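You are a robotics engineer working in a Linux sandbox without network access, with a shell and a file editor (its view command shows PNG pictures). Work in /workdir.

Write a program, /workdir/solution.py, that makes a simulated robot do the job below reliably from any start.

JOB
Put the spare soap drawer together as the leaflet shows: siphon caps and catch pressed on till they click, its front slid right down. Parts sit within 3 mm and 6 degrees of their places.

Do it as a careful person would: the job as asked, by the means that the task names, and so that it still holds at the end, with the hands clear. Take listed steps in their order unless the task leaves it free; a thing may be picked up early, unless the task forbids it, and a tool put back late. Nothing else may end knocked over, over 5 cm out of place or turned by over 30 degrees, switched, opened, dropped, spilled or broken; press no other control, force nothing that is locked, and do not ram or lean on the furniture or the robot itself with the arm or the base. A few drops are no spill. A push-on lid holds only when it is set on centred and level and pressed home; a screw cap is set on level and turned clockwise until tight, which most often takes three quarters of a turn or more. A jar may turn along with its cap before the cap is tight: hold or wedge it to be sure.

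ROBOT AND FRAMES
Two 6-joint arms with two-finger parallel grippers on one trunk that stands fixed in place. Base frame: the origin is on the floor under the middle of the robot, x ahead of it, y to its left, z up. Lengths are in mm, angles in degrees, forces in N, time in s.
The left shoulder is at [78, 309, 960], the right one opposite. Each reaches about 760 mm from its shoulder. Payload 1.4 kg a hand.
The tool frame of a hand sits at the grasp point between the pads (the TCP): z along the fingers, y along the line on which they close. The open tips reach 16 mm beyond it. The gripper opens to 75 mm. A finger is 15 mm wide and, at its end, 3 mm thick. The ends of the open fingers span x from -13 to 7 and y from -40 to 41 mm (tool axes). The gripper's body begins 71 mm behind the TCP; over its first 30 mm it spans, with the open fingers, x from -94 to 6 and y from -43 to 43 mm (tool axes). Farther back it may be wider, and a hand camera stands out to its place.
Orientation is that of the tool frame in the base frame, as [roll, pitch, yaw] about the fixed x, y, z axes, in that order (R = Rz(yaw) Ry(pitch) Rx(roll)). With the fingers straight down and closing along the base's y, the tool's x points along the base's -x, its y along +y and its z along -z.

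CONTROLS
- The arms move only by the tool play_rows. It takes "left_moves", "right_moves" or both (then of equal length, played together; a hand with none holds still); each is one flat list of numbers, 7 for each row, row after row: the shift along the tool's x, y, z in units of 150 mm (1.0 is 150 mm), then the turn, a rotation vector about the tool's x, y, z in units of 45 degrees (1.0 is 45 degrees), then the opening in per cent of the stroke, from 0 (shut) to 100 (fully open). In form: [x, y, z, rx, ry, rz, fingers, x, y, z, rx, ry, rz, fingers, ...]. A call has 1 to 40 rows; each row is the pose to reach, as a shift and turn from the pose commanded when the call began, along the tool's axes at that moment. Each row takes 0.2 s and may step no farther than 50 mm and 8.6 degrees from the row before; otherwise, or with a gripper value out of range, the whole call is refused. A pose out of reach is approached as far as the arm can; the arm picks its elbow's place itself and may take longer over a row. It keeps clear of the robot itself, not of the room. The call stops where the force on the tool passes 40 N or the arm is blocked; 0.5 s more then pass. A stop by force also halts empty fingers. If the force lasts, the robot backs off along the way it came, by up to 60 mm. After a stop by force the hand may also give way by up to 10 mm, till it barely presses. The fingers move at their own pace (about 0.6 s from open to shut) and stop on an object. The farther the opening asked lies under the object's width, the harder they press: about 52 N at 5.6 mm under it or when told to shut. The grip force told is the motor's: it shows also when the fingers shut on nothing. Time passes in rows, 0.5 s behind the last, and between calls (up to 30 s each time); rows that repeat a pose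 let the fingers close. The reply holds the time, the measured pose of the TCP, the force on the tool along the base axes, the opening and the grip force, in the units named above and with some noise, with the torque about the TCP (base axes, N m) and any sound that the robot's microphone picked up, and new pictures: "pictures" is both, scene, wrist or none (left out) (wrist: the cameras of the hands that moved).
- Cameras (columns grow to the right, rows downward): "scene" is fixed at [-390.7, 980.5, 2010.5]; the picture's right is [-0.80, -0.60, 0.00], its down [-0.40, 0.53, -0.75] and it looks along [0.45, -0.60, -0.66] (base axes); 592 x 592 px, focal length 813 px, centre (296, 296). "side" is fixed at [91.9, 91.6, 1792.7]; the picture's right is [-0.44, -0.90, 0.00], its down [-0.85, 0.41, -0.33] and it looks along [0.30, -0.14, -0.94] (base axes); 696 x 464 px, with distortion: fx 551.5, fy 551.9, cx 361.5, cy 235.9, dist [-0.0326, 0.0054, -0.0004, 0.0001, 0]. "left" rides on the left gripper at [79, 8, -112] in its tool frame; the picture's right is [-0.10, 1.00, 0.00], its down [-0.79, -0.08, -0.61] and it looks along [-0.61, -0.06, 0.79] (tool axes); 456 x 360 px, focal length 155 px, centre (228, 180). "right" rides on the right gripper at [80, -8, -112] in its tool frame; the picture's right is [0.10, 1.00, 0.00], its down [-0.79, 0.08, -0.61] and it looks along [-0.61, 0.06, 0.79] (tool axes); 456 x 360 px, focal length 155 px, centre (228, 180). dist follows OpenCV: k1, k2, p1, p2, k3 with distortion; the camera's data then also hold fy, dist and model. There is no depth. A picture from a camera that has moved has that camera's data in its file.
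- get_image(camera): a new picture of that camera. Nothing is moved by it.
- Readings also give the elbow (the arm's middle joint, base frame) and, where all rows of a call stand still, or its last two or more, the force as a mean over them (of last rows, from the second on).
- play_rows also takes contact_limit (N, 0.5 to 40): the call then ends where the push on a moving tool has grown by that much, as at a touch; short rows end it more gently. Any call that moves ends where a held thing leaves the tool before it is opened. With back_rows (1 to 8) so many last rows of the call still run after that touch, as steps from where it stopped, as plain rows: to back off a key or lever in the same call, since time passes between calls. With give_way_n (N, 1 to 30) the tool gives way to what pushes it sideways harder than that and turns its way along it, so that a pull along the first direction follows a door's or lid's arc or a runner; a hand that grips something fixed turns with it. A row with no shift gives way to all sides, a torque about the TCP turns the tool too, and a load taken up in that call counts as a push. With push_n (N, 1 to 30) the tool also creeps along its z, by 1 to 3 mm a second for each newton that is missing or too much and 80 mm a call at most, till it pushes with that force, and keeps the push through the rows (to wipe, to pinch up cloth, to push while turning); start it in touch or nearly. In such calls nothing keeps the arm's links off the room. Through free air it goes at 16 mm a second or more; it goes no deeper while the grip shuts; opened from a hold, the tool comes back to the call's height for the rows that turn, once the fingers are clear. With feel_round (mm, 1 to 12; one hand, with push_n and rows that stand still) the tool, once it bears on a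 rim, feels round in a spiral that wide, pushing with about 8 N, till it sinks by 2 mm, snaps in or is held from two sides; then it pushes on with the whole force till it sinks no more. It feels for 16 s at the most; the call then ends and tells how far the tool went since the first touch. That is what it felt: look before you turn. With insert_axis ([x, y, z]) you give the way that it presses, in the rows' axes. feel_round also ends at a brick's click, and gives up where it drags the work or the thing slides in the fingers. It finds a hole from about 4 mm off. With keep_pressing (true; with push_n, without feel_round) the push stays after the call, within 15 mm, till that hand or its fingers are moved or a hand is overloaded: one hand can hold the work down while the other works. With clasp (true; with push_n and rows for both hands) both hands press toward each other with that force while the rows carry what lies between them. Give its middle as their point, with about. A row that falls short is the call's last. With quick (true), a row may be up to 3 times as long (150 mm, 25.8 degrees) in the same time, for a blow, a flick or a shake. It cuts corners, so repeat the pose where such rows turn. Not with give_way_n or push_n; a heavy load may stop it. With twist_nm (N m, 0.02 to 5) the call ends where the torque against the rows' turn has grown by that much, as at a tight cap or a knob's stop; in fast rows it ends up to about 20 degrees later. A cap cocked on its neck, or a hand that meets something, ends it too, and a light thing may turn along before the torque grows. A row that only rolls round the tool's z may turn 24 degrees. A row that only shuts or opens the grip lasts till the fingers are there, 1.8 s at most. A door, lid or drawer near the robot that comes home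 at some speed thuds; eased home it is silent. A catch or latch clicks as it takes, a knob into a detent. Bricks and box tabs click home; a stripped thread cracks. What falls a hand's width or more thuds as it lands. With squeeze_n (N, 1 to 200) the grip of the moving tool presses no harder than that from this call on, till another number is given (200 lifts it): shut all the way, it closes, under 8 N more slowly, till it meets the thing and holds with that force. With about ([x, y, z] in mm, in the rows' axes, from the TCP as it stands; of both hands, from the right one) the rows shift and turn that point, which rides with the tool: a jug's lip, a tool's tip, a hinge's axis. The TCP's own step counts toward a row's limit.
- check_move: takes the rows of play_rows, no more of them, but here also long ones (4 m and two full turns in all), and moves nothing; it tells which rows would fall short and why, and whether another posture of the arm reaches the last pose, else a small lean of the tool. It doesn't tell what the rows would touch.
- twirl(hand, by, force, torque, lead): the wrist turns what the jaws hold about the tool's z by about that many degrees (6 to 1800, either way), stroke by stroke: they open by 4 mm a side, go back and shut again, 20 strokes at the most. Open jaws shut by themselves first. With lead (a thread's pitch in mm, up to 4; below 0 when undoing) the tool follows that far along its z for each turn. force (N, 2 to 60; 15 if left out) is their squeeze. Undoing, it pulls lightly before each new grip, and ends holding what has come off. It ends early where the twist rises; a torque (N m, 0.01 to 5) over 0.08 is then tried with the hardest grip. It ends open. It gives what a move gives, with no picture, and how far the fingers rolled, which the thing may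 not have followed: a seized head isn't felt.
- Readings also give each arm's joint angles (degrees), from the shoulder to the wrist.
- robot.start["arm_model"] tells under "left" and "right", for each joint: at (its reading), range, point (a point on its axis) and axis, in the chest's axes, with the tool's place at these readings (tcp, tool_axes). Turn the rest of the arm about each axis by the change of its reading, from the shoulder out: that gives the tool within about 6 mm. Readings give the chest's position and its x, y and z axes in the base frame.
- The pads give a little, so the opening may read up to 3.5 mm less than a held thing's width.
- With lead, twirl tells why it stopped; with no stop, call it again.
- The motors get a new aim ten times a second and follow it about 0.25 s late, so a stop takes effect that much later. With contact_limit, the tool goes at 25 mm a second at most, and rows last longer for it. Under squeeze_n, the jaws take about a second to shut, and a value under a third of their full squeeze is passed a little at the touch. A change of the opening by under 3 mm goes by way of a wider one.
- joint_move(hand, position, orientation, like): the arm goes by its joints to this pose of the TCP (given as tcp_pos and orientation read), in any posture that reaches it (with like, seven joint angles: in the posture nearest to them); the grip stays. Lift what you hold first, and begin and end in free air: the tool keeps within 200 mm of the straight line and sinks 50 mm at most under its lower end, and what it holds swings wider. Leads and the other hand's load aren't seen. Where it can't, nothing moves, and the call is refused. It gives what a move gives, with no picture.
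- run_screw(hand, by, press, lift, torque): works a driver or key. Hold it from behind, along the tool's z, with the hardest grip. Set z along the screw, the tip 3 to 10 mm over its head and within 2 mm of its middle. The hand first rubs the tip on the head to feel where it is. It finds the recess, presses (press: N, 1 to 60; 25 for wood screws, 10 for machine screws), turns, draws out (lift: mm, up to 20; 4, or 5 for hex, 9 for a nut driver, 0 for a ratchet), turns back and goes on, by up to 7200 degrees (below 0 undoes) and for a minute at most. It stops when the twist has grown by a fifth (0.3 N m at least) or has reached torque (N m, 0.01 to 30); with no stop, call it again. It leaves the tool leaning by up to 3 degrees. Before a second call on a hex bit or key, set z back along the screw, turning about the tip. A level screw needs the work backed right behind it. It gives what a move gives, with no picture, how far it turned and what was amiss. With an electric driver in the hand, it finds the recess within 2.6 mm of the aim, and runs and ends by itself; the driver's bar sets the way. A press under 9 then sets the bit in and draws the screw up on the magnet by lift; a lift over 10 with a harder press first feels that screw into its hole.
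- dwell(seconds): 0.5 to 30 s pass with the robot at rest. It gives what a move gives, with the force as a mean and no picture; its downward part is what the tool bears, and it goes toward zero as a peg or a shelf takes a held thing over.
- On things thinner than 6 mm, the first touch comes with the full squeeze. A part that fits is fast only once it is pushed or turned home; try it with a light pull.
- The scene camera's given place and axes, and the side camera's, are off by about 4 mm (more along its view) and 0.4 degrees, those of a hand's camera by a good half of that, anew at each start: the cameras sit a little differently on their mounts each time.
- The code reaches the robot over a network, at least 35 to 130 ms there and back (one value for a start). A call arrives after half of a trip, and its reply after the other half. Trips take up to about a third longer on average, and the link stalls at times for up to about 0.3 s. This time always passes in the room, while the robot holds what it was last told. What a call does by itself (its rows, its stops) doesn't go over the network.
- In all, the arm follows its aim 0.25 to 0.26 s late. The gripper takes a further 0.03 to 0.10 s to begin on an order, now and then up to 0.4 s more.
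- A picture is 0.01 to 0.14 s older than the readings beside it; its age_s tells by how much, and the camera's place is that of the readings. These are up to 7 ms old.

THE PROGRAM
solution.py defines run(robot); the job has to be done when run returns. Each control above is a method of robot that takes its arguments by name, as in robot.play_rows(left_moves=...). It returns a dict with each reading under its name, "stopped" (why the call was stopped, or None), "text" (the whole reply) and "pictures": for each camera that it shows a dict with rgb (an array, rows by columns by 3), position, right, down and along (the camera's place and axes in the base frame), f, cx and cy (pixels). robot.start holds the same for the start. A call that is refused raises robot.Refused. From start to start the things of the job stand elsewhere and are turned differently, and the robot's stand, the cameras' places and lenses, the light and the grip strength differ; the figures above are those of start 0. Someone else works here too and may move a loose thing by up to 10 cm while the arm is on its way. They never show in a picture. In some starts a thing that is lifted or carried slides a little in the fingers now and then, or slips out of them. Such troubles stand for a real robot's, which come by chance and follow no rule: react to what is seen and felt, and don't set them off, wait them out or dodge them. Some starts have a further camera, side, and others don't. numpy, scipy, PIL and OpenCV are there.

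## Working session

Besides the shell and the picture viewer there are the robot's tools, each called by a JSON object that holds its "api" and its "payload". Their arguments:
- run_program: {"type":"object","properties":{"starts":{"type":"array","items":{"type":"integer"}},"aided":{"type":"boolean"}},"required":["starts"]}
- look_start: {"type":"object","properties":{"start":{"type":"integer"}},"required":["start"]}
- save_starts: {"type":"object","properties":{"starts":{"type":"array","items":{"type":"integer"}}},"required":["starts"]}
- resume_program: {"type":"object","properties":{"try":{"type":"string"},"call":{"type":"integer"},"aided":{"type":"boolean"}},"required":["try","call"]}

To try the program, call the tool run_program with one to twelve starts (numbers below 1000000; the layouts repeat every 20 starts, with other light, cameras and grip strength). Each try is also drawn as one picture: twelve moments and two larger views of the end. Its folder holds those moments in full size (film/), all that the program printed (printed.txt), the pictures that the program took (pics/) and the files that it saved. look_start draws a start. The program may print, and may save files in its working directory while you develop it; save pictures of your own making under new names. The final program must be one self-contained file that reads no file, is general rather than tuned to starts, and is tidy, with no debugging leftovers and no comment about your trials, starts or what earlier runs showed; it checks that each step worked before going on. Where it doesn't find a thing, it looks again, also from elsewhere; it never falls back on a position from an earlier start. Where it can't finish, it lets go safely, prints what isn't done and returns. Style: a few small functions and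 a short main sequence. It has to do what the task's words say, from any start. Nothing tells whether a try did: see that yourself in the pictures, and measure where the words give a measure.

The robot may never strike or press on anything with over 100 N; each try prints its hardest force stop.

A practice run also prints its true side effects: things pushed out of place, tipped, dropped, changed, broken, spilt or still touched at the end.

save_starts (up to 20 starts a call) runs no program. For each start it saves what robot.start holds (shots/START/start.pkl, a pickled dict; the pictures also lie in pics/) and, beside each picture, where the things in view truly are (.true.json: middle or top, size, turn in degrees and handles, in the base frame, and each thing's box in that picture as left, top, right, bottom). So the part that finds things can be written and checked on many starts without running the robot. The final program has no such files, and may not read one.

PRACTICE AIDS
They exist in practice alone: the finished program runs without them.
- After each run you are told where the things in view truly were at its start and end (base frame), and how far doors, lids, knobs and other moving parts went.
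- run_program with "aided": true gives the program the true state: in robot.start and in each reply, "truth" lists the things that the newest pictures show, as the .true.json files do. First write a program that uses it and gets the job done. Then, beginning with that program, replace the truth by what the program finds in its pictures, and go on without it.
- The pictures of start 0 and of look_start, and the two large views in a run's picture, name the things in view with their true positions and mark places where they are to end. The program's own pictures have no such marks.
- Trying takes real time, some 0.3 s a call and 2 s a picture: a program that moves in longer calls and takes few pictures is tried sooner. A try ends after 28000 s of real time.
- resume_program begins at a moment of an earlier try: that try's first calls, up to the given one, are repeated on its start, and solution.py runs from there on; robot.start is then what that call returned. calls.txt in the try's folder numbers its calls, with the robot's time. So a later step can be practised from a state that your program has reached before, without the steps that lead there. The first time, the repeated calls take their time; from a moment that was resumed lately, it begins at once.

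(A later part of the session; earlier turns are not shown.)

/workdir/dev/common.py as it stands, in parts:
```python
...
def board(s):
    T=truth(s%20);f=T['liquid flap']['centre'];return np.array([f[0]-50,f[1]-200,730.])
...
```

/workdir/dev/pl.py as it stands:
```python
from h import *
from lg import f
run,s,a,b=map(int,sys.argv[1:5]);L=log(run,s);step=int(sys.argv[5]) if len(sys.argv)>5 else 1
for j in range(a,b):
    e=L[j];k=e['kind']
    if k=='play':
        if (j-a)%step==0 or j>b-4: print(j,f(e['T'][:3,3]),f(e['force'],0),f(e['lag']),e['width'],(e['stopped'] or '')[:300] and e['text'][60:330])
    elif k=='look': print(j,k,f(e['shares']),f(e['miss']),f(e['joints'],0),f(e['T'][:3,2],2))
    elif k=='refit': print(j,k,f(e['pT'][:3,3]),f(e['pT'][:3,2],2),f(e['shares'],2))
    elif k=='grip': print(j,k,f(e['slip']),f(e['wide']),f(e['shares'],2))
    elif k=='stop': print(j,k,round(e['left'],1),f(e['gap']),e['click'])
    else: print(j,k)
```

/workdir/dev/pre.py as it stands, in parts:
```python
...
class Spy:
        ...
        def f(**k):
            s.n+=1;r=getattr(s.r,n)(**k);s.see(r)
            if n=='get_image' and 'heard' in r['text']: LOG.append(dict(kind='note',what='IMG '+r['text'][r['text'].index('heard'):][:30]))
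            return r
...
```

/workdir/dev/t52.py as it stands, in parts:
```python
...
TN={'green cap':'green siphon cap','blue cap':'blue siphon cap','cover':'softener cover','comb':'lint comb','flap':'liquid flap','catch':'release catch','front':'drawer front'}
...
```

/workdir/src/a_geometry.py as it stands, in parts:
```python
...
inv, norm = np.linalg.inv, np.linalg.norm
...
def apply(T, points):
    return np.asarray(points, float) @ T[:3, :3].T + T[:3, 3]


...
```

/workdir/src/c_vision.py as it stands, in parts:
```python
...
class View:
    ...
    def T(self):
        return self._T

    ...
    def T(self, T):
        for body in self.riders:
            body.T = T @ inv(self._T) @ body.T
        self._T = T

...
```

View /workdir/v/a.png

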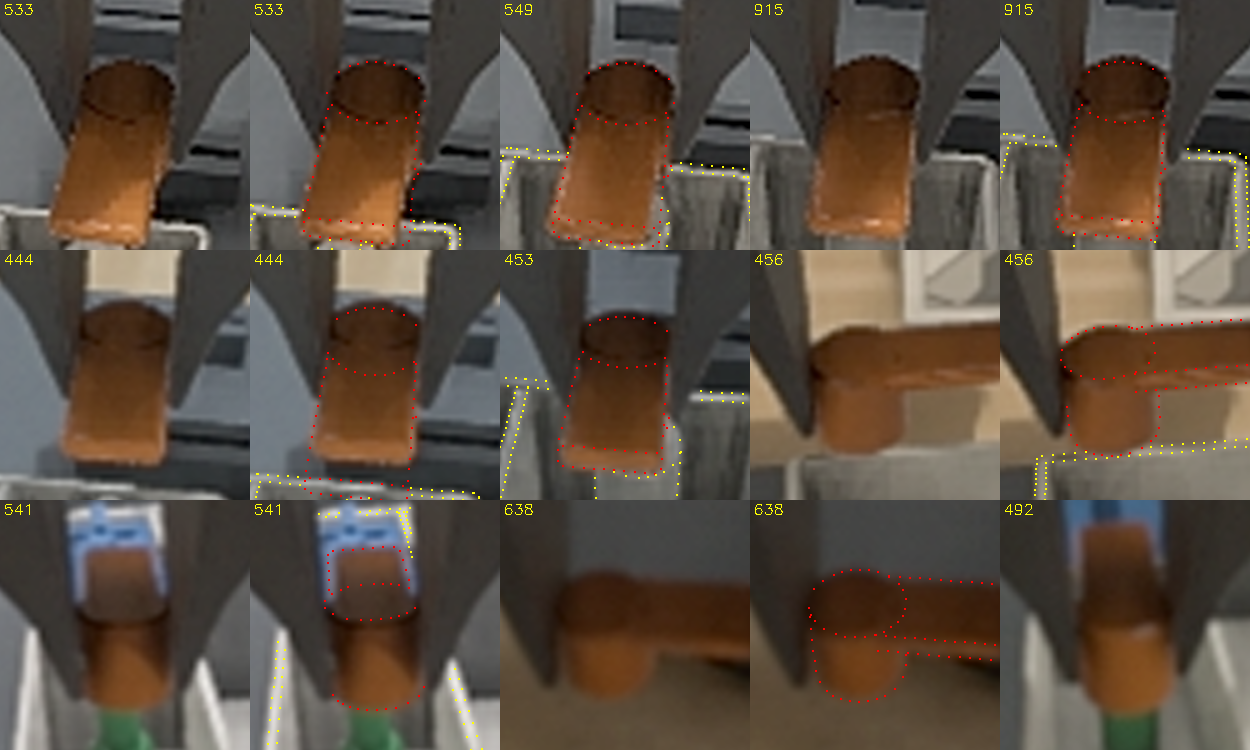

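```bash
cd /workdir/dev; cat > t53.py <<'E'
from t52 import *
for run in map(int,sys.argv[1].split(',')):
  for d in sorted(glob.glob(f'/workdir/runs/{run:03d}_*')):
    s=int(d.split('start')[-1]);L=log(run,s);O=board(s);last=None
    for i,e in enumerate(L):
        if e['kind']=='refit' and e.get('truth'):
            t=[t for t in e['truth'] if t['name']==TN[e['part']]]
            if not t: continue
            t=t[0];B=e['poses'][0][1][:3,3];c=t['centre']-O+B
            if L[i-1]['kind']!='grip': name,pick,tp=e['part'],c,t;continue
            g=L[i-1];T=g['T'];loc=apply(inv(T),c)
            if norm(loc-last)>2.8 or abs(t['tilt']-tp['tilt'])>3.5 and tp['tilt']<3: print(s,i,name[:5],'first' if first else 'later',round(e['t']-t0),'d',f(loc-last),'g',f(-T[2,:3]),'tilt',tp['tilt'],t['tilt'],'w',g['width'],'est',f(g['slip'][[0,2,4]]))
            last=loc;first=False;tp=t
        if e['kind']=='shut': last=apply(inv(e['T']),pick);first=True;t0=e['t']
E
python t53.py 14,15
```

```text
170 137 blue  first 8 d [1.6 -0.3 -2.9] g [0.2 -0.0 1.0] tilt 0 0 w 10.5 est [1.3 -3.9 -0.6]
40 224 cover first 9 d [2.9 -0.9 3.2] g [0.7 -0.0 0.7] tilt 7 3 w 5.2 est [1.3 1.2 -1.2]
40 275 cover later 72 d [4.6 0.6 4.4] g [0.7 0.0 0.7] tilt 3 1 w 5.0 est [6.9 6.2 -1.1]
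40 572 catch first 8 d [-2.4 2.3 0.7] g [0.2 0.0 1.0] tilt 0 1 w 17.1 est [-3.9 2.5 0.0]
1001 264 cover first 9 d [0.0 -0.5 6.0] g [0.1 0.0 1.0] tilt 0 6 w 5.0 est [-1.9 5.4 -5.5]
1001 533 catch first 11 d [1.8 3.9 -1.2] g [0.2 0.0 1.0] tilt 0 2 w 16.7 est [3.6 -4.8 4.9]
1002 53 green first 9 d [-1.0 0.3 -2.7] g [0.1 0.0 1.0] tilt 0 1 w 10.8 est [0.1 -0.1 0.1]
1005 227 cover first 9 d [0.0 3.0 -0.7] g [0.1 -0.0 1.0] tilt 0 1 w 4.8 est [0.5 0.1 0.1]
1005 279 cover first 12 d [-3.6 1.7 -0.0] g [0.3 -0.0 0.9] tilt 0 1 w 5.0 est [-0.4 -0.8 0.4]
1006 60 green first 9 d [0.7 -1.0 3.3] g [0.5 0.0 0.9] tilt 0 6 w 10.5 est [-4.5 7.0 -7.4]
1006 146 blue  first 8 d [-0.1 -1.0 -3.4] g [0.2 0.0 1.0] tilt 0 0 w 10.8 est [-1.1 -0.4 -0.3]
1007 338 cover first 13 d [3.2 -3.5 3.5] g [0.1 -0.0 1.0] tilt 0 2 w 5.1 est [2.1 -0.4 -2.2]
1009 453 catch later 18 d [0.1 -0.1 -0.4] g [0.2 -0.0 1.0] tilt 0 8 w 17.0 est [0.3 0.4 11.1]
1012 145 blue  first 8 d [-0.2 -2.0 -2.0] g [0.2 -0.0 1.0] tilt 0 0 w 10.8 est [0.4 0.2 0.1]
1013 146 blue  first 8 d [1.6 -0.2 -2.7] g [0.2 0.0 1.0] tilt 0 1 w 10.4 est [-0.4 -0.3 -0.0]
1013 304 cover first 10 d [0.1 -0.1 7.9] g [0.1 -0.0 1.0] tilt 0 6 w 5.2 est [-1.7 6.5 -6.0]
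1013 353 cover first 11 d [4.9 0.1 4.2] g [0.7 0.0 0.7] tilt 0 4 w 5.1 est [3.6 5.9 -6.0]
1013 638 catch first 11 d [-0.7 -3.3 3.1] g [0.1 -0.0 1.0] tilt 0 0 w 40.0 est [-0.2 2.6 4.6]
```

```bash
cd /workdir/dev; python pl.py 15 1009 440 506 3 | cut -c1-110; echo; python pl.py 15 1011 468 505 4 | cut -c1-110; echo; python pl.py 15 1007 426 462 2 | cut -c1-110
```

```text
440 [421.6 91.3 851.8] [-5 -6 -0] [0.2 1.2 -1.9 1.2 0.2 0.6] 17.0 
442 look [0.9 0.9] [1.5 -3.0 -0.6 -0.5 0.5 -0.2] [46 57 49 57 74 -41] [0.00 0.35 -0.94]
443 grip [-0.6 -0.0 0.6 -0.0 -8.1 -0.1] [-0.6 -0.0 0.6 -0.0 -8.1 -0.1] [0.52 0.74]
444 refit [423.5 94.5 824.0] [-0.00 -0.14 0.99] [0.74]
446 [421.2 92.3 836.1] [2 2 0] [0.4 1.8 -2.8 1.8 0.3 0.5] 17.0 
449 [420.9 95.2 823.9] [0 0 1] [0.4 1.4 -2.0 1.2 0.5 0.4] 17.0 
451 look [0.9 0.9] [-2.1 -2.2 -2.6 -0.3 0.4 0.0] [48 72 26 71 80 -40] [-0.00 0.21 -0.98]
452 grip [0.3 -0.1 0.4 0.0 11.1 -0.1] [0.3 -0.1 0.4 0.0 11.1 -0.1] [0.62 0.74]
453 refit [418.3 94.9 793.6] [0.01 0.20 0.98] [0.74]
455 [393.9 64.8 821.3] [-3 -3 0] [-0.1 0.2 -0.2 0.0 -0.7 -0.3] 17.0 
458 [416.7 87.4 817.8] [-4 -3 0] [-0.2 0.9 -1.3 1.0 -0.5 0.0] 17.0 
461 [422.5 91.7 816.7] [5 5 -1] [0.0 -0.7 0.1 0.0 -0.1 0.2] 17.0 
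464 [422.6 91.5 809.7] [-1 -1 0] [0.2 0.6 -0.1 0.1 0.3 -0.0] 17.0 
467 [422.2 92.2 808.9] [3 2 5] [-0.0 1.2 0.6 -0.4 0.0 -0.2] 17.0 
470 [422.6 92.3 808.2] [-0 -1 5] [-0.0 2.2 0.4 0.2 0.2 -0.3] 17.0 
473 [422.7 92.7 807.6] [-3 -3 7] [-0.0 2.7 1.1 0.1 0.2 -0.5] 17.0 
476 [423.0 92.8 806.9] [2 1 11] [0.1 3.5 1.4 0.4 0.5 -0.1] 17.0 
479 [423.2 92.8 806.2] [-3 -3 12] [0.1 4.3 1.5 1.2 0.7 0.1] 17.0 
482 [423.6 93.4 805.9] [0 -0 14] [0.1 4.7 2.5 1.4 0.7 -0.1] 17.0 
485 [423.7 92.7 805.2] [-4 -4 15] [0.1 5.4 2.7 2.2 0.8 -0.4] 17.0 
488 [423.8 93.0 804.8] [1 -0 18] [0.1 6.1 3.2 2.7 1.0 -0.0] 17.0 
491 [422.6 93.5 804.5] [-0 -1 19] [0.0 6.8 3.6 3.2 1.1 -0.1] 17.0 
494 [422.9 92.9 803.6] [-0 -1 21] [0.1 7.6 3.7 3.7 1.3 -0.2] 17.0 
497 [422.6 92.7 802.9] [-2 -4 21] [0.2 8.1 4.5 3.6 1.5 -0.2] 17.0 
499 stop -3.9 [0.9 1.4 -3.9 0.3 -0.1 0.0] False
500 [424.6 94.2 809.0] [-2 -0 3] [0.1 0.7 0.1 0.2 0.2 -0.0] 17.0 
503 look [0.9 0.9] [1.3 2.1 1.8 0.2 -0.3 0.0] [45 55 54 52 72 -41] [-0.00 0.39 -0.92]
504 refit [421.7 97.8 783.9] [-0.00 0.00 1.00] [0.36]
505 seated

468 [366.7 136.5 818.4] [1 -1 -0] [-0.0 -0.5 0.0 -0.0 -0.1 -0.1] 40.1 
472 look [0.9 0.8] [0.8 0.4 0.3 -0.0 0.1 0.2] [31 15 125 17 98 30] [0.36 0.00 -0.93]
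473 grip [0.1 -0.1 0.2 0.0 0.1 0.0] [0.2 -0.0 -5.4 0.0 19.5 0.0] [0.63 0.49]
474 refit [373.2 149.4 794.7] [0.00 -0.00 1.00] [0.63]
476 [365.4 138.2 816.8] [-2 2 0] [0.1 0.6 -0.3 -0.3 0.2 -0.0] 40.1 
480 [366.0 136.7 809.5] [-1 1 2] [-0.1 0.8 -0.2 0.0 -0.1 0.1] 40.1 
484 [367.9 136.4 802.3] [-0 1 2] [-0.0 1.1 0.4 0.4 -0.2 0.3] 40.1 
488 [367.7 136.0 801.2] [-1 -0 8] [-0.1 2.1 0.6 0.9 -0.4 0.2] 40.1 
492 [367.8 136.2 800.0] [-3 1 15] [0.0 3.4 1.7 -0.3 -0.5 0.2] 40.1 
496 [368.1 136.3 798.8] [-2 0 21] [-0.1 4.6 2.2 -0.4 -1.0 0.1] 40.1 
499 stop -6.2 [2.5 -1.2 -6.2 -0.1 -0.5 0.0] False
500 [369.5 136.5 802.4] [-0 -0 4] [0.0 0.6 0.3 -0.7 -0.3 0.1] 40.1 
502 [366.1 139.2 841.4] [0 -0 -1] [0.1 -0.4 -1.0 0.8 0.1 0.1] 52.8 
503 look [0.9 0.8] [-1.0 -0.4 -0.7 0.0 -0.0 -0.1] [31 12 123 22 99 30] [0.36 0.01 -0.93]
504 refit [375.4 148.5 782.8] [0.00 0.01 1.00] [0.62]

426 [433.1 343.8 842.0] [-1 -0 0] [-0.7 0.7 -1.8 1.8 1.3 -0.1] 15.1 
427 look [0.8 0.9] [0.1 0.0 1.1 -0.5 -0.8 -0.1] [-5 34 92 48 89 -3] [0.08 -0.02 -1.00]
428 refit [437.5 348.5 730.7] [0.00 -0.00 1.00] [0.69]
430 [434.9 344.1 823.8] [-2 0 0] [-0.8 0.7 -1.2 1.8 1.8 -0.0] 15.1 
432 [433.1 346.4 823.7] [-2 -0 -0] [-1.2 0.5 -1.5 1.8 1.4 -0.5] 15.1 
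434 [433.2 347.7 825.3] [-1 -0 -2] [-1.2 -0.7 -1.1 1.0 1.6 -0.6] 15.0 
436 [435.4 347.7 820.4] [-0 -2 3] [-1.1 1.1 -0.5 -0.4 2.4 -0.7] 14.8 
438 [436.0 346.2 811.6] [0 -2 4] [-1.4 1.4 -0.5 0.0 2.9 -0.7] 14.8 
440 [436.1 346.3 807.7] [-2 -4 4] [-1.6 1.2 -0.1 0.1 3.4 -0.9] 14.7 
442 look [0.7 0.9] [-0.6 -1.9 -0.1 -0.3 -0.3 -0.1] [-5 39 94 43 90 -3] [0.08 -0.01 -1.00]
443 refit [439.4 350.1 731.6] [0.02 -0.03 1.00] [0.48]
444 [436.1 344.1 807.0] [-2 -4 4] [-1.6 1.8 -0.7 0.6 4.1 -1.6] 14.7 
446 [435.9 345.3 806.5] [2 -5 5] [-1.9 1.6 -0.4 -0.4 4.8 -1.8] 14.6 
448 [435.8 345.7 806.2] [-4 -6 6] [-2.2 1.5 -0.4 -0.9 5.3 -1.9] 14.6 
450 [436.7 347.1 806.1] [-2 -6 7] [-2.4 1.1 0.0 -1.7 5.1 -2.0] 14.7 
452 [438.1 348.9 805.5] [0 -6 6] [-2.5 1.4 0.6 -2.6 4.7 -2.0] 14.7 
454 [439.4 349.7 801.1] [-0 -6 6] [-2.5 1.4 0.1 -1.1 4.3 -1.9] 14.8 
456 [436.1 366.4 793.0] [-1 0 0] [-1.1 0.2 -0.7 1.5 0.4 -0.5] 14.7 
458 [436.6 356.0 801.6] [-0 2 -1] [-0.9 -0.8 -1.2 1.6 -0.8 -0.1] 14.7 
459 [437.2 355.1 802.2] [-0 -0 -1] [-0.8 -0.9 -0.9 1.4 -0.4 -0.1] 0.0 
460 shut
461 trouble
```

```bash
cd /workdir/dev; python vw.py 15 4 80 4 1007:429r,429,443r,443 1012:507r,507 1011:504r,504
```

```text
Traceback (most recent call last):
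  File "/workdir/dev/vw.py", line 24, in <module>
    for i in ii.split(','): ims.append(crop(L,int(i.rstrip('r')),k,size,i.endswith('r')))
                                       ~~~~^^^^^^^^^^^^^^^^^^^^^^^^^^^^^^^^^^^^^^^^^^^^^
  File "/workdir/dev/vw.py", line 15, in crop
    v=mkview(L,i);e=L[i];b=v.named.get(e.get('part') or v.a['held'])
  File "/workdir/dev/vw.py", line 7, in mkview
    a=L[j];sc=[];v=View(dict(rgb=e['rgb'],f=e['f'],cx=e['centre'][0],cy=e['centre'][1]),e['cam'],sc);v.named={}
                                 ~^^^^^^^
KeyError: 'rgb'
```

View /workdir/v/a.png

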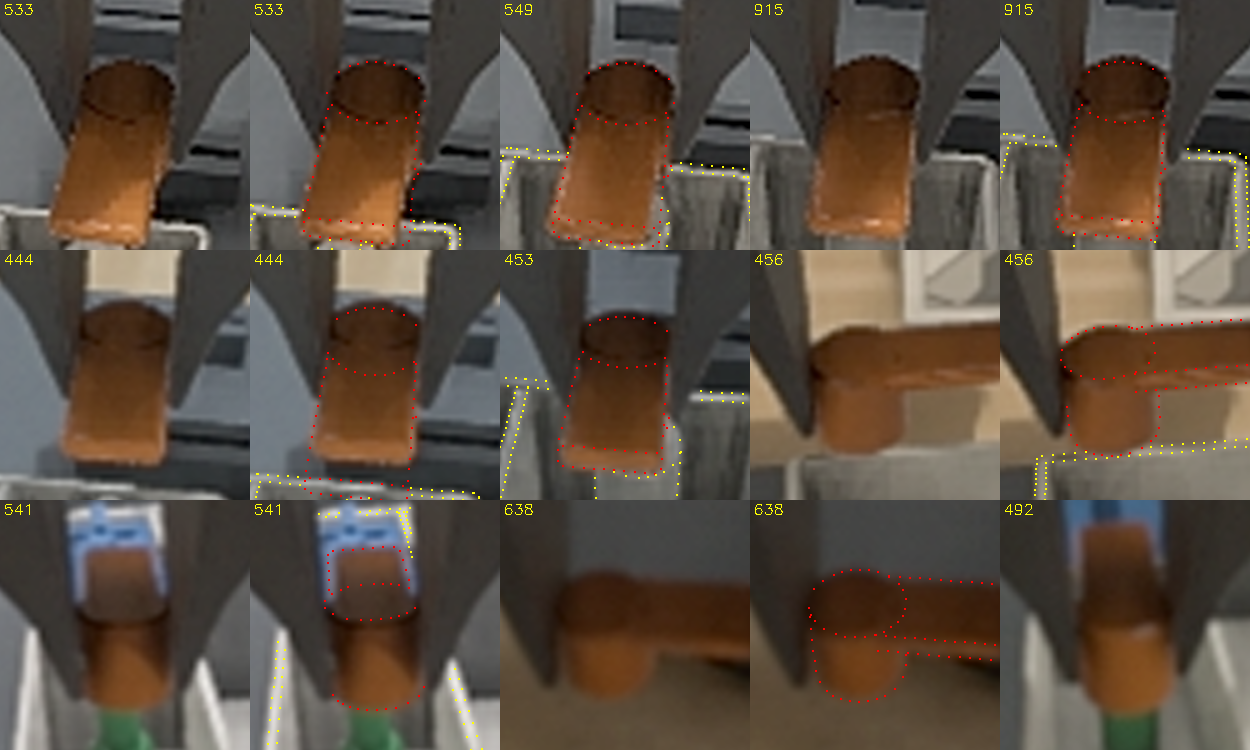

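```bash
cd /workdir; wc -l src/*; cat src/a_geometry.py src/b_models.py
```

```text
  119 src/a_geometry.py
  125 src/b_models.py
  174 src/c_vision.py
  178 src/c_zfind.py
   35 src/d_chain.py
  173 src/e_arm.py
  105 src/f_plan.py
  237 src/g_steps.py
 1146 total
"""Puts the spare soap drawer together.

The hand cameras match solid models of the work to their pictures. That tells where the parts are,
how a part sits in the fingers, and how far each arm truly is from where its motors read it.
Lengths are in mm, angles in degrees, poses are 4 x 4 matrices in the base frame.
"""
import functools
import itertools
from collections import namedtuple
from contextlib import suppress

import cv2
import numpy as np
from scipy.linalg import block_diag
from scipy.ndimage import gaussian_filter1d
from scipy.spatial import ConvexHull
from scipy.spatial.distance import cdist
from scipy.spatial.transform import Rotation

inv, norm = np.linalg.inv, np.linalg.norm
rng = np.random.default_rng(0)


# ---------------------------------------------------------------- geometry

def pose(position=(0, 0, 0), turn=(0, 0, 0)):
    """Pose from a position and a rotation vector, or a stack of poses from stacks of them."""
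    position, turn = np.broadcast_arrays(position, turn)
    T = np.zeros(turn.shape[:-1] + (4, 4))
    T[..., :3, :3] = Rotation.from_rotvec(np.array(turn, float), degrees=True).as_matrix()
    T[..., :3, 3], T[..., 3, 3] = position, 1
    return T


def turn_of(T):
    return Rotation.from_matrix(T[..., :3, :3]).as_rotvec(degrees=True)


def apply(T, points):
    return np.asarray(points, float) @ T[:3, :3].T + T[:3, 3]


def raised(T, height):
    return pose((0, 0, height)) @ T


def nudged(T, step):
    """T shifted by step[:3] and turned about its own origin by step[3:], in outer axes."""
    return pose(T[:3, 3] + step[:3], step[3:]) @ pose(-T[:3, 3]) @ T


def change(T0, T1):
    """The step that nudges T0 into T1."""
    return np.concatenate([(T1 - T0)[..., :3, 3], turn_of(T1 @ inv(T0))], -1)


def nudge_of(T, point):
    """Matrix that turns a small move of T in its own axes into a nudge of a point that rides with it."""
    M = block_diag(T[:3, :3], T[:3, :3])
    M[:3, 3:] = np.radians(np.cross(T[:3, :3].T, point - T[:3, 3]).T)
    return M


def doubt(*spreads):
    """Covariance from standard deviations."""
    return np.diag(np.square(spreads, dtype=float))


class Solid:
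    """Convex piece of a model. The sides of a rounded one count as one face."""

    def __init__(self, corners, colour, rounded=False, lit=0):
        self.corners = np.array(corners, float)
        hull = ConvexHull(self.corners)
        self.planes, face = np.unique(hull.equations.round(4) + 0.0, axis=0, return_inverse=True)
        self.faces = np.array([hash((rounded and abs(p[2]) < 0.9) or tuple(p)) ^ hash(colour) for p in self.planes])
        self.faces[rounded & (abs(self.planes[:, 2]) < 0.9)] ^= hash(tuple(self.corners.flat))
        self.colours = np.array(colour) + lit * (self.planes[:, 2:3] > 0.3)
        self.edges = np.array([[*np.delete(hull.simplices[i], k), face[i], face[j]]
                               for i, others in enumerate(hull.neighbors)
                               for k, j in enumerate(others) if face[i] < face[j]])


def box(xs, ys, zs, colour, lit=0):
    return Solid(list(itertools.product(xs, ys, zs)), colour, lit=lit)


def rod(x, y, radius, zs, colour, bevel=0):
    rings = (radius, zs[0]), (radius, zs[1] - bevel), (radius - bevel, zs[1])
    return Solid([(x + r * np.cos(a), y + r * np.sin(a), z) for a in np.arange(16) * np.pi / 8 for r, z in rings],
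                 colour, True)


def slab(half_x, half_y, radius, zs, colour):
    """Flat piece with round corners."""
    return Solid([(i * (half_x - radius * (1 - np.cos(a))), j * (half_y - radius * (1 - np.sin(a))), z)
                  for i in (-1, 1) for j in (-1, 1) for a in np.linspace(0, np.pi / 2, 5) for z in zs], colour, True)


class Body:
    """Solids that move as one, with their pose T (None while it is unknown)."""

    def __init__(self, solids, T=None):
        self.solids, self.T = solids, T
        self.corners = np.concatenate([solid.corners for solid in solids])
        self.planes = np.concatenate([solid.planes for solid in solids])
        self.first_planes = np.cumsum([0] + [len(solid.planes) for solid in solids[:-1]])

    def clearance(self, points):
        """How far each point is from the body at least; below 0 inside."""
        planes = self.planes @ inv(self.T)
        return np.maximum.reduceat(planes[:, :3] @ points.T + planes[:, 3:], self.first_planes).min(0)


def wire(solids, spacing):
    """Points along the edges of solids."""
    ends = np.concatenate([solid.corners[solid.edges[:, :2]] for solid in solids])
    points = np.concatenate([np.linspace(a, b, int(norm(b - a) / spacing) + 2) for a, b in ends])
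    return np.unique(points.round(1), axis=0)

# ---------------------------------------------------------------- models

WOOD, WHITE, SLATE, BLACK = (180, 160, 126), (165, 165, 157), (85, 90, 92), (40, 40, 40)
GREEN, BLUE, ORANGE, SILVER = (60, 115, 73), (52, 95, 138), (220, 150, 104), (135, 143, 147)
GREYS = [SLATE, SILVER, BLACK]
PALETTE = [WOOD, GREEN, BLUE, ORANGE] + GREYS


def board_solids():
    """The work board with its holders. Its origin is the middle of its top."""
    holders = [box((20.4, 79.6), (y + s * 1.85, y + s * 10), (-1, 18), SLATE) for y in (200, 275) for s in (-1, 1)]
    return [slab(110, 320, 15, (-7.4, 0), SLATE)] + holders


def level_at(x, y):
    """The height of the board or the bench at a place, all in the board's frame."""
    return np.where((abs(x) < 110) & (abs(y) < 320), 0, -10)


def drawer_solids():
    """The bare drawer, its front toward -y."""
    wide, long, high = (-64.7, 64.7), (-120, 139.7), (2.7, 55.9)
    walls = [((-64.7, -62.25), long), ((62.25, 64.7), long), ((8.7, 11.35), long), (wide, (-120, -117.5)),
             (wide, (137.2, 139.7)), ((10, 64.7), (8.6, 11.25)), ((-74, 74), (-123.1, -120.3))]
    solids = [box(xs, ys, high, WHITE, 30) for xs, ys in walls] + [box(wide, long, (2.7, 5.3), WHITE)]
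    solids += [rod(36.8, 123.9, 9.15, (4, 55.6), WHITE), rod(36.8, 123.9, 3.55, (55, 64.5), WHITE)]
    for y, colour in ((60, GREEN), (-25, BLUE)):
        solids += [rod(36.7, y, 5, (4, 41.2), WHITE), rod(36.7, y, 2.45, (40, 41.25), BLACK),
                   rod(36.7, y, 11.1, (4, 7.9), colour)]
    for y, s, xs in itertools.product((-20, 100), (-1, 1), ((-63, -57), (3.5, 10))):
        funnel = [(x, y + s * a, z) for x in xs for a, z in ((2.25, 47.6), (5.5, 47.6), (3.9, 54.4), (5.2, 54.4))]
        solids += [box(xs, (y + s * 2.25, y + s * 5.5), (4, 47.6), WHITE), Solid(funnel, WHITE, lit=30)]
    return solids + [box((-38, -15), (y - 2.4, y + 2.4), (4, 5.4), SLATE) for y in (-74.8, -65.2)]


def finger_solids(width, mirror):
    """The fingers at an opening, in the tool frame."""
    solids = []
    for s in (-1, 1):
        knee_back, base_back = (11.05, 22) if s == mirror else (9.95, 22.4)
        tip = [(-5.4, 0.16, 16), (5.7, 0.16, 16), (5.7, 2.7, 16), (-5.4, 2.7, 16)]
        knee = [(-21.2, 0.1, -3.3), (0.55, 0.1, -3.3), (0.55, knee_back, -3.3), (-21.2, 2.1, -3.3)]
        base = [(-70, 5.1, -52), (8, 2.75, -52), (8, base_back, -52), (-70, 7.1, -52)]
        solids += [Solid([(x, s * (width / 2 + y), z) for x, y, z in end + knee], BLACK) for end in (tip, base)]
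    for solid in solids:
        solid.faces[:] = 1
    return solids


PALM = [box((-94, 10), (-72, 72), (-200, -48), BLACK)]
PLINTH = [box((-200, 166), (-433, 433), (805, 866), BLACK)]   # the robot's own, in the base frame


@functools.cache
def hand_points(width):
    """Points on the hand and its camera in the tool frame, and the room that each one needs."""
    fingers = wire(finger_solids(width, 1), 4)
    camera = Solid([(x, y, z) for x, z in ((8, -115), (8, -150), (76, -143), (110, -117), (96, -99)) for y in (-26, 26)], BLACK)
    body = wire([box((-94, 8), (-50, 50), (-180, -71), BLACK), camera,
                 box((-75, 8), (-width / 2 - 23, width / 2 + 23), (-71, -52), BLACK)], 10)
    points = np.r_[fingers, body]
    return points, np.interp(-points[:, 2], (-16, 60), (1.8, 6))


def cap_solids(colour):
    return [rod(0, 0, 9.6, (0, 37.5), colour), rod(0, 0, 7.5, (36, 37.55), BLACK), rod(0, 0, 5.75, (36, 69.7), colour, 1.7)]


def catch_solids():
    return [rod(0, 0, 9.1, (0, 18), ORANGE), box((0, 31.5), (-7.9, 7.9), (13.9, 17.9), ORANGE)]


def plate_solids(colour):
    return [box((-34.4, 34.4), (-1.5, 1.5), (0, 53.7), colour), box((-15.9, 15.9), (-1.5, 1.5), (50, 74.3), colour)]


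def cover_solids():
    holes = [rod(x, y, 6.7, (4, 4.85), SLATE) for x, y in ((-29.3, 0), (46, 12), (46, -12))]
    return [box((-61.8, 61.8), (-24.55, 24.55), (3, 4.8), BLUE), box((-7.2, 25.4), (-2.45, 2.45), (4, 28), BLUE)] + holes


def front_solids():
    panel = Solid([(x, y, z) for a, b in ((0, 3), (0.9, 0.9), (3, 0)) for x in (a - 3.7, 12 - a)
                   for y in (a - 81.4, 81.4 - a) for z in (b, 78.8 - b)], SLATE, lit=75)
    panel.faces[:] = abs(panel.planes[:, 1]) > 0.9
    panel.faces += 7
    rails = [box((-11.4, -3), (s * 67.8, s * 80.6), (0, 60.4), SLATE) for s in (-1, 1)]
    return [panel, *rails, box((-11.4, -3), (-80.6, 80.6), (55.6, 60.4), SLATE),
            box((10, 12.05), (-45, 45), (15.5, 36.9), SLATE)]


Grasp = namedtuple("Grasp", "T width cost")


class Part(Body):
    """A loose part, its origin in the middle of its foot.

    seat: its place in the drawer's frame; stroke: from how far above that it slides in;
    grips: (point, direction in which the fingers close, width); twins: in how many turns it looks the same."""

    def __init__(self, name, solids, colour, seat, stroke, grips, twins=1, clicks=False, holder=None):
        super().__init__(solids)
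        self.name, self.colour, self.seat, self.stroke, self.clicks = name, colour, seat, stroke, clicks
        self.holder, self.seated, self.failed = holder, False, []
        self.twins = pose(turn=np.outer(np.arange(twins) * 360 / twins, (0, 0, 1)))
        self.grasps = [Grasp(pose(point, (0, 0, yaw - 90 + flip)) @ pose(turn=(0, pitch, 0)) @ pose((4.2 - 0.3 * z, 0, -z)),
                             width, rank + z / 5)
                       for rank, (point, yaw, width) in enumerate(grips) for flip in (0, 180)[:1 + (twins % 2)]
                       for pitch in range(0, 360, 8) for z in (4, 8, 12)]


def make_parts():
    """The parts in the order of the leaflet."""
    stem, tab, forward = [((0, 0, 58), 90, 11.5)], [((0, 0, 67), 90, 3)], (0, 0, -90)
    return [
        Part("green cap", cap_solids(GREEN), GREEN, pose((36.7, 60, 7)), 35, stem, 24, True),
        Part("blue cap", cap_solids(BLUE), BLUE, pose((36.7, -25, 7)), 35, stem, 24, True),
        Part("cover", cover_solids(), BLUE, pose((36.75, -54.35, 46), forward), 30,
             [((9, 0, 20), 90, 4.9), ((9.1, 0, 20), 0, 32.6)]),
        Part("comb", plate_solids(BLACK), BLACK, pose((-26.8, 100, 4.2)), 51, tab, 2, holder=pose((50, 275, 0))),
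        Part("flap", plate_solids(SLATE), SLATE, pose((-26.8, -20, 4.2)), 51, tab, 2, holder=pose((50, 200, 0))),
        Part("catch", catch_solids(), ORANGE, pose((36.8, 123.9, 55.6), forward), 9,
             [((0, 0, 14.5), 90, 18.2), ((11.2, 0, 14.5), 0, 40.6)], clicks=True),
        Part("front", front_solids(), SILVER, pose((0, -128.3, 0.3), forward), 56, [((4.15, 0, 73), 0, 15.8)])]
```

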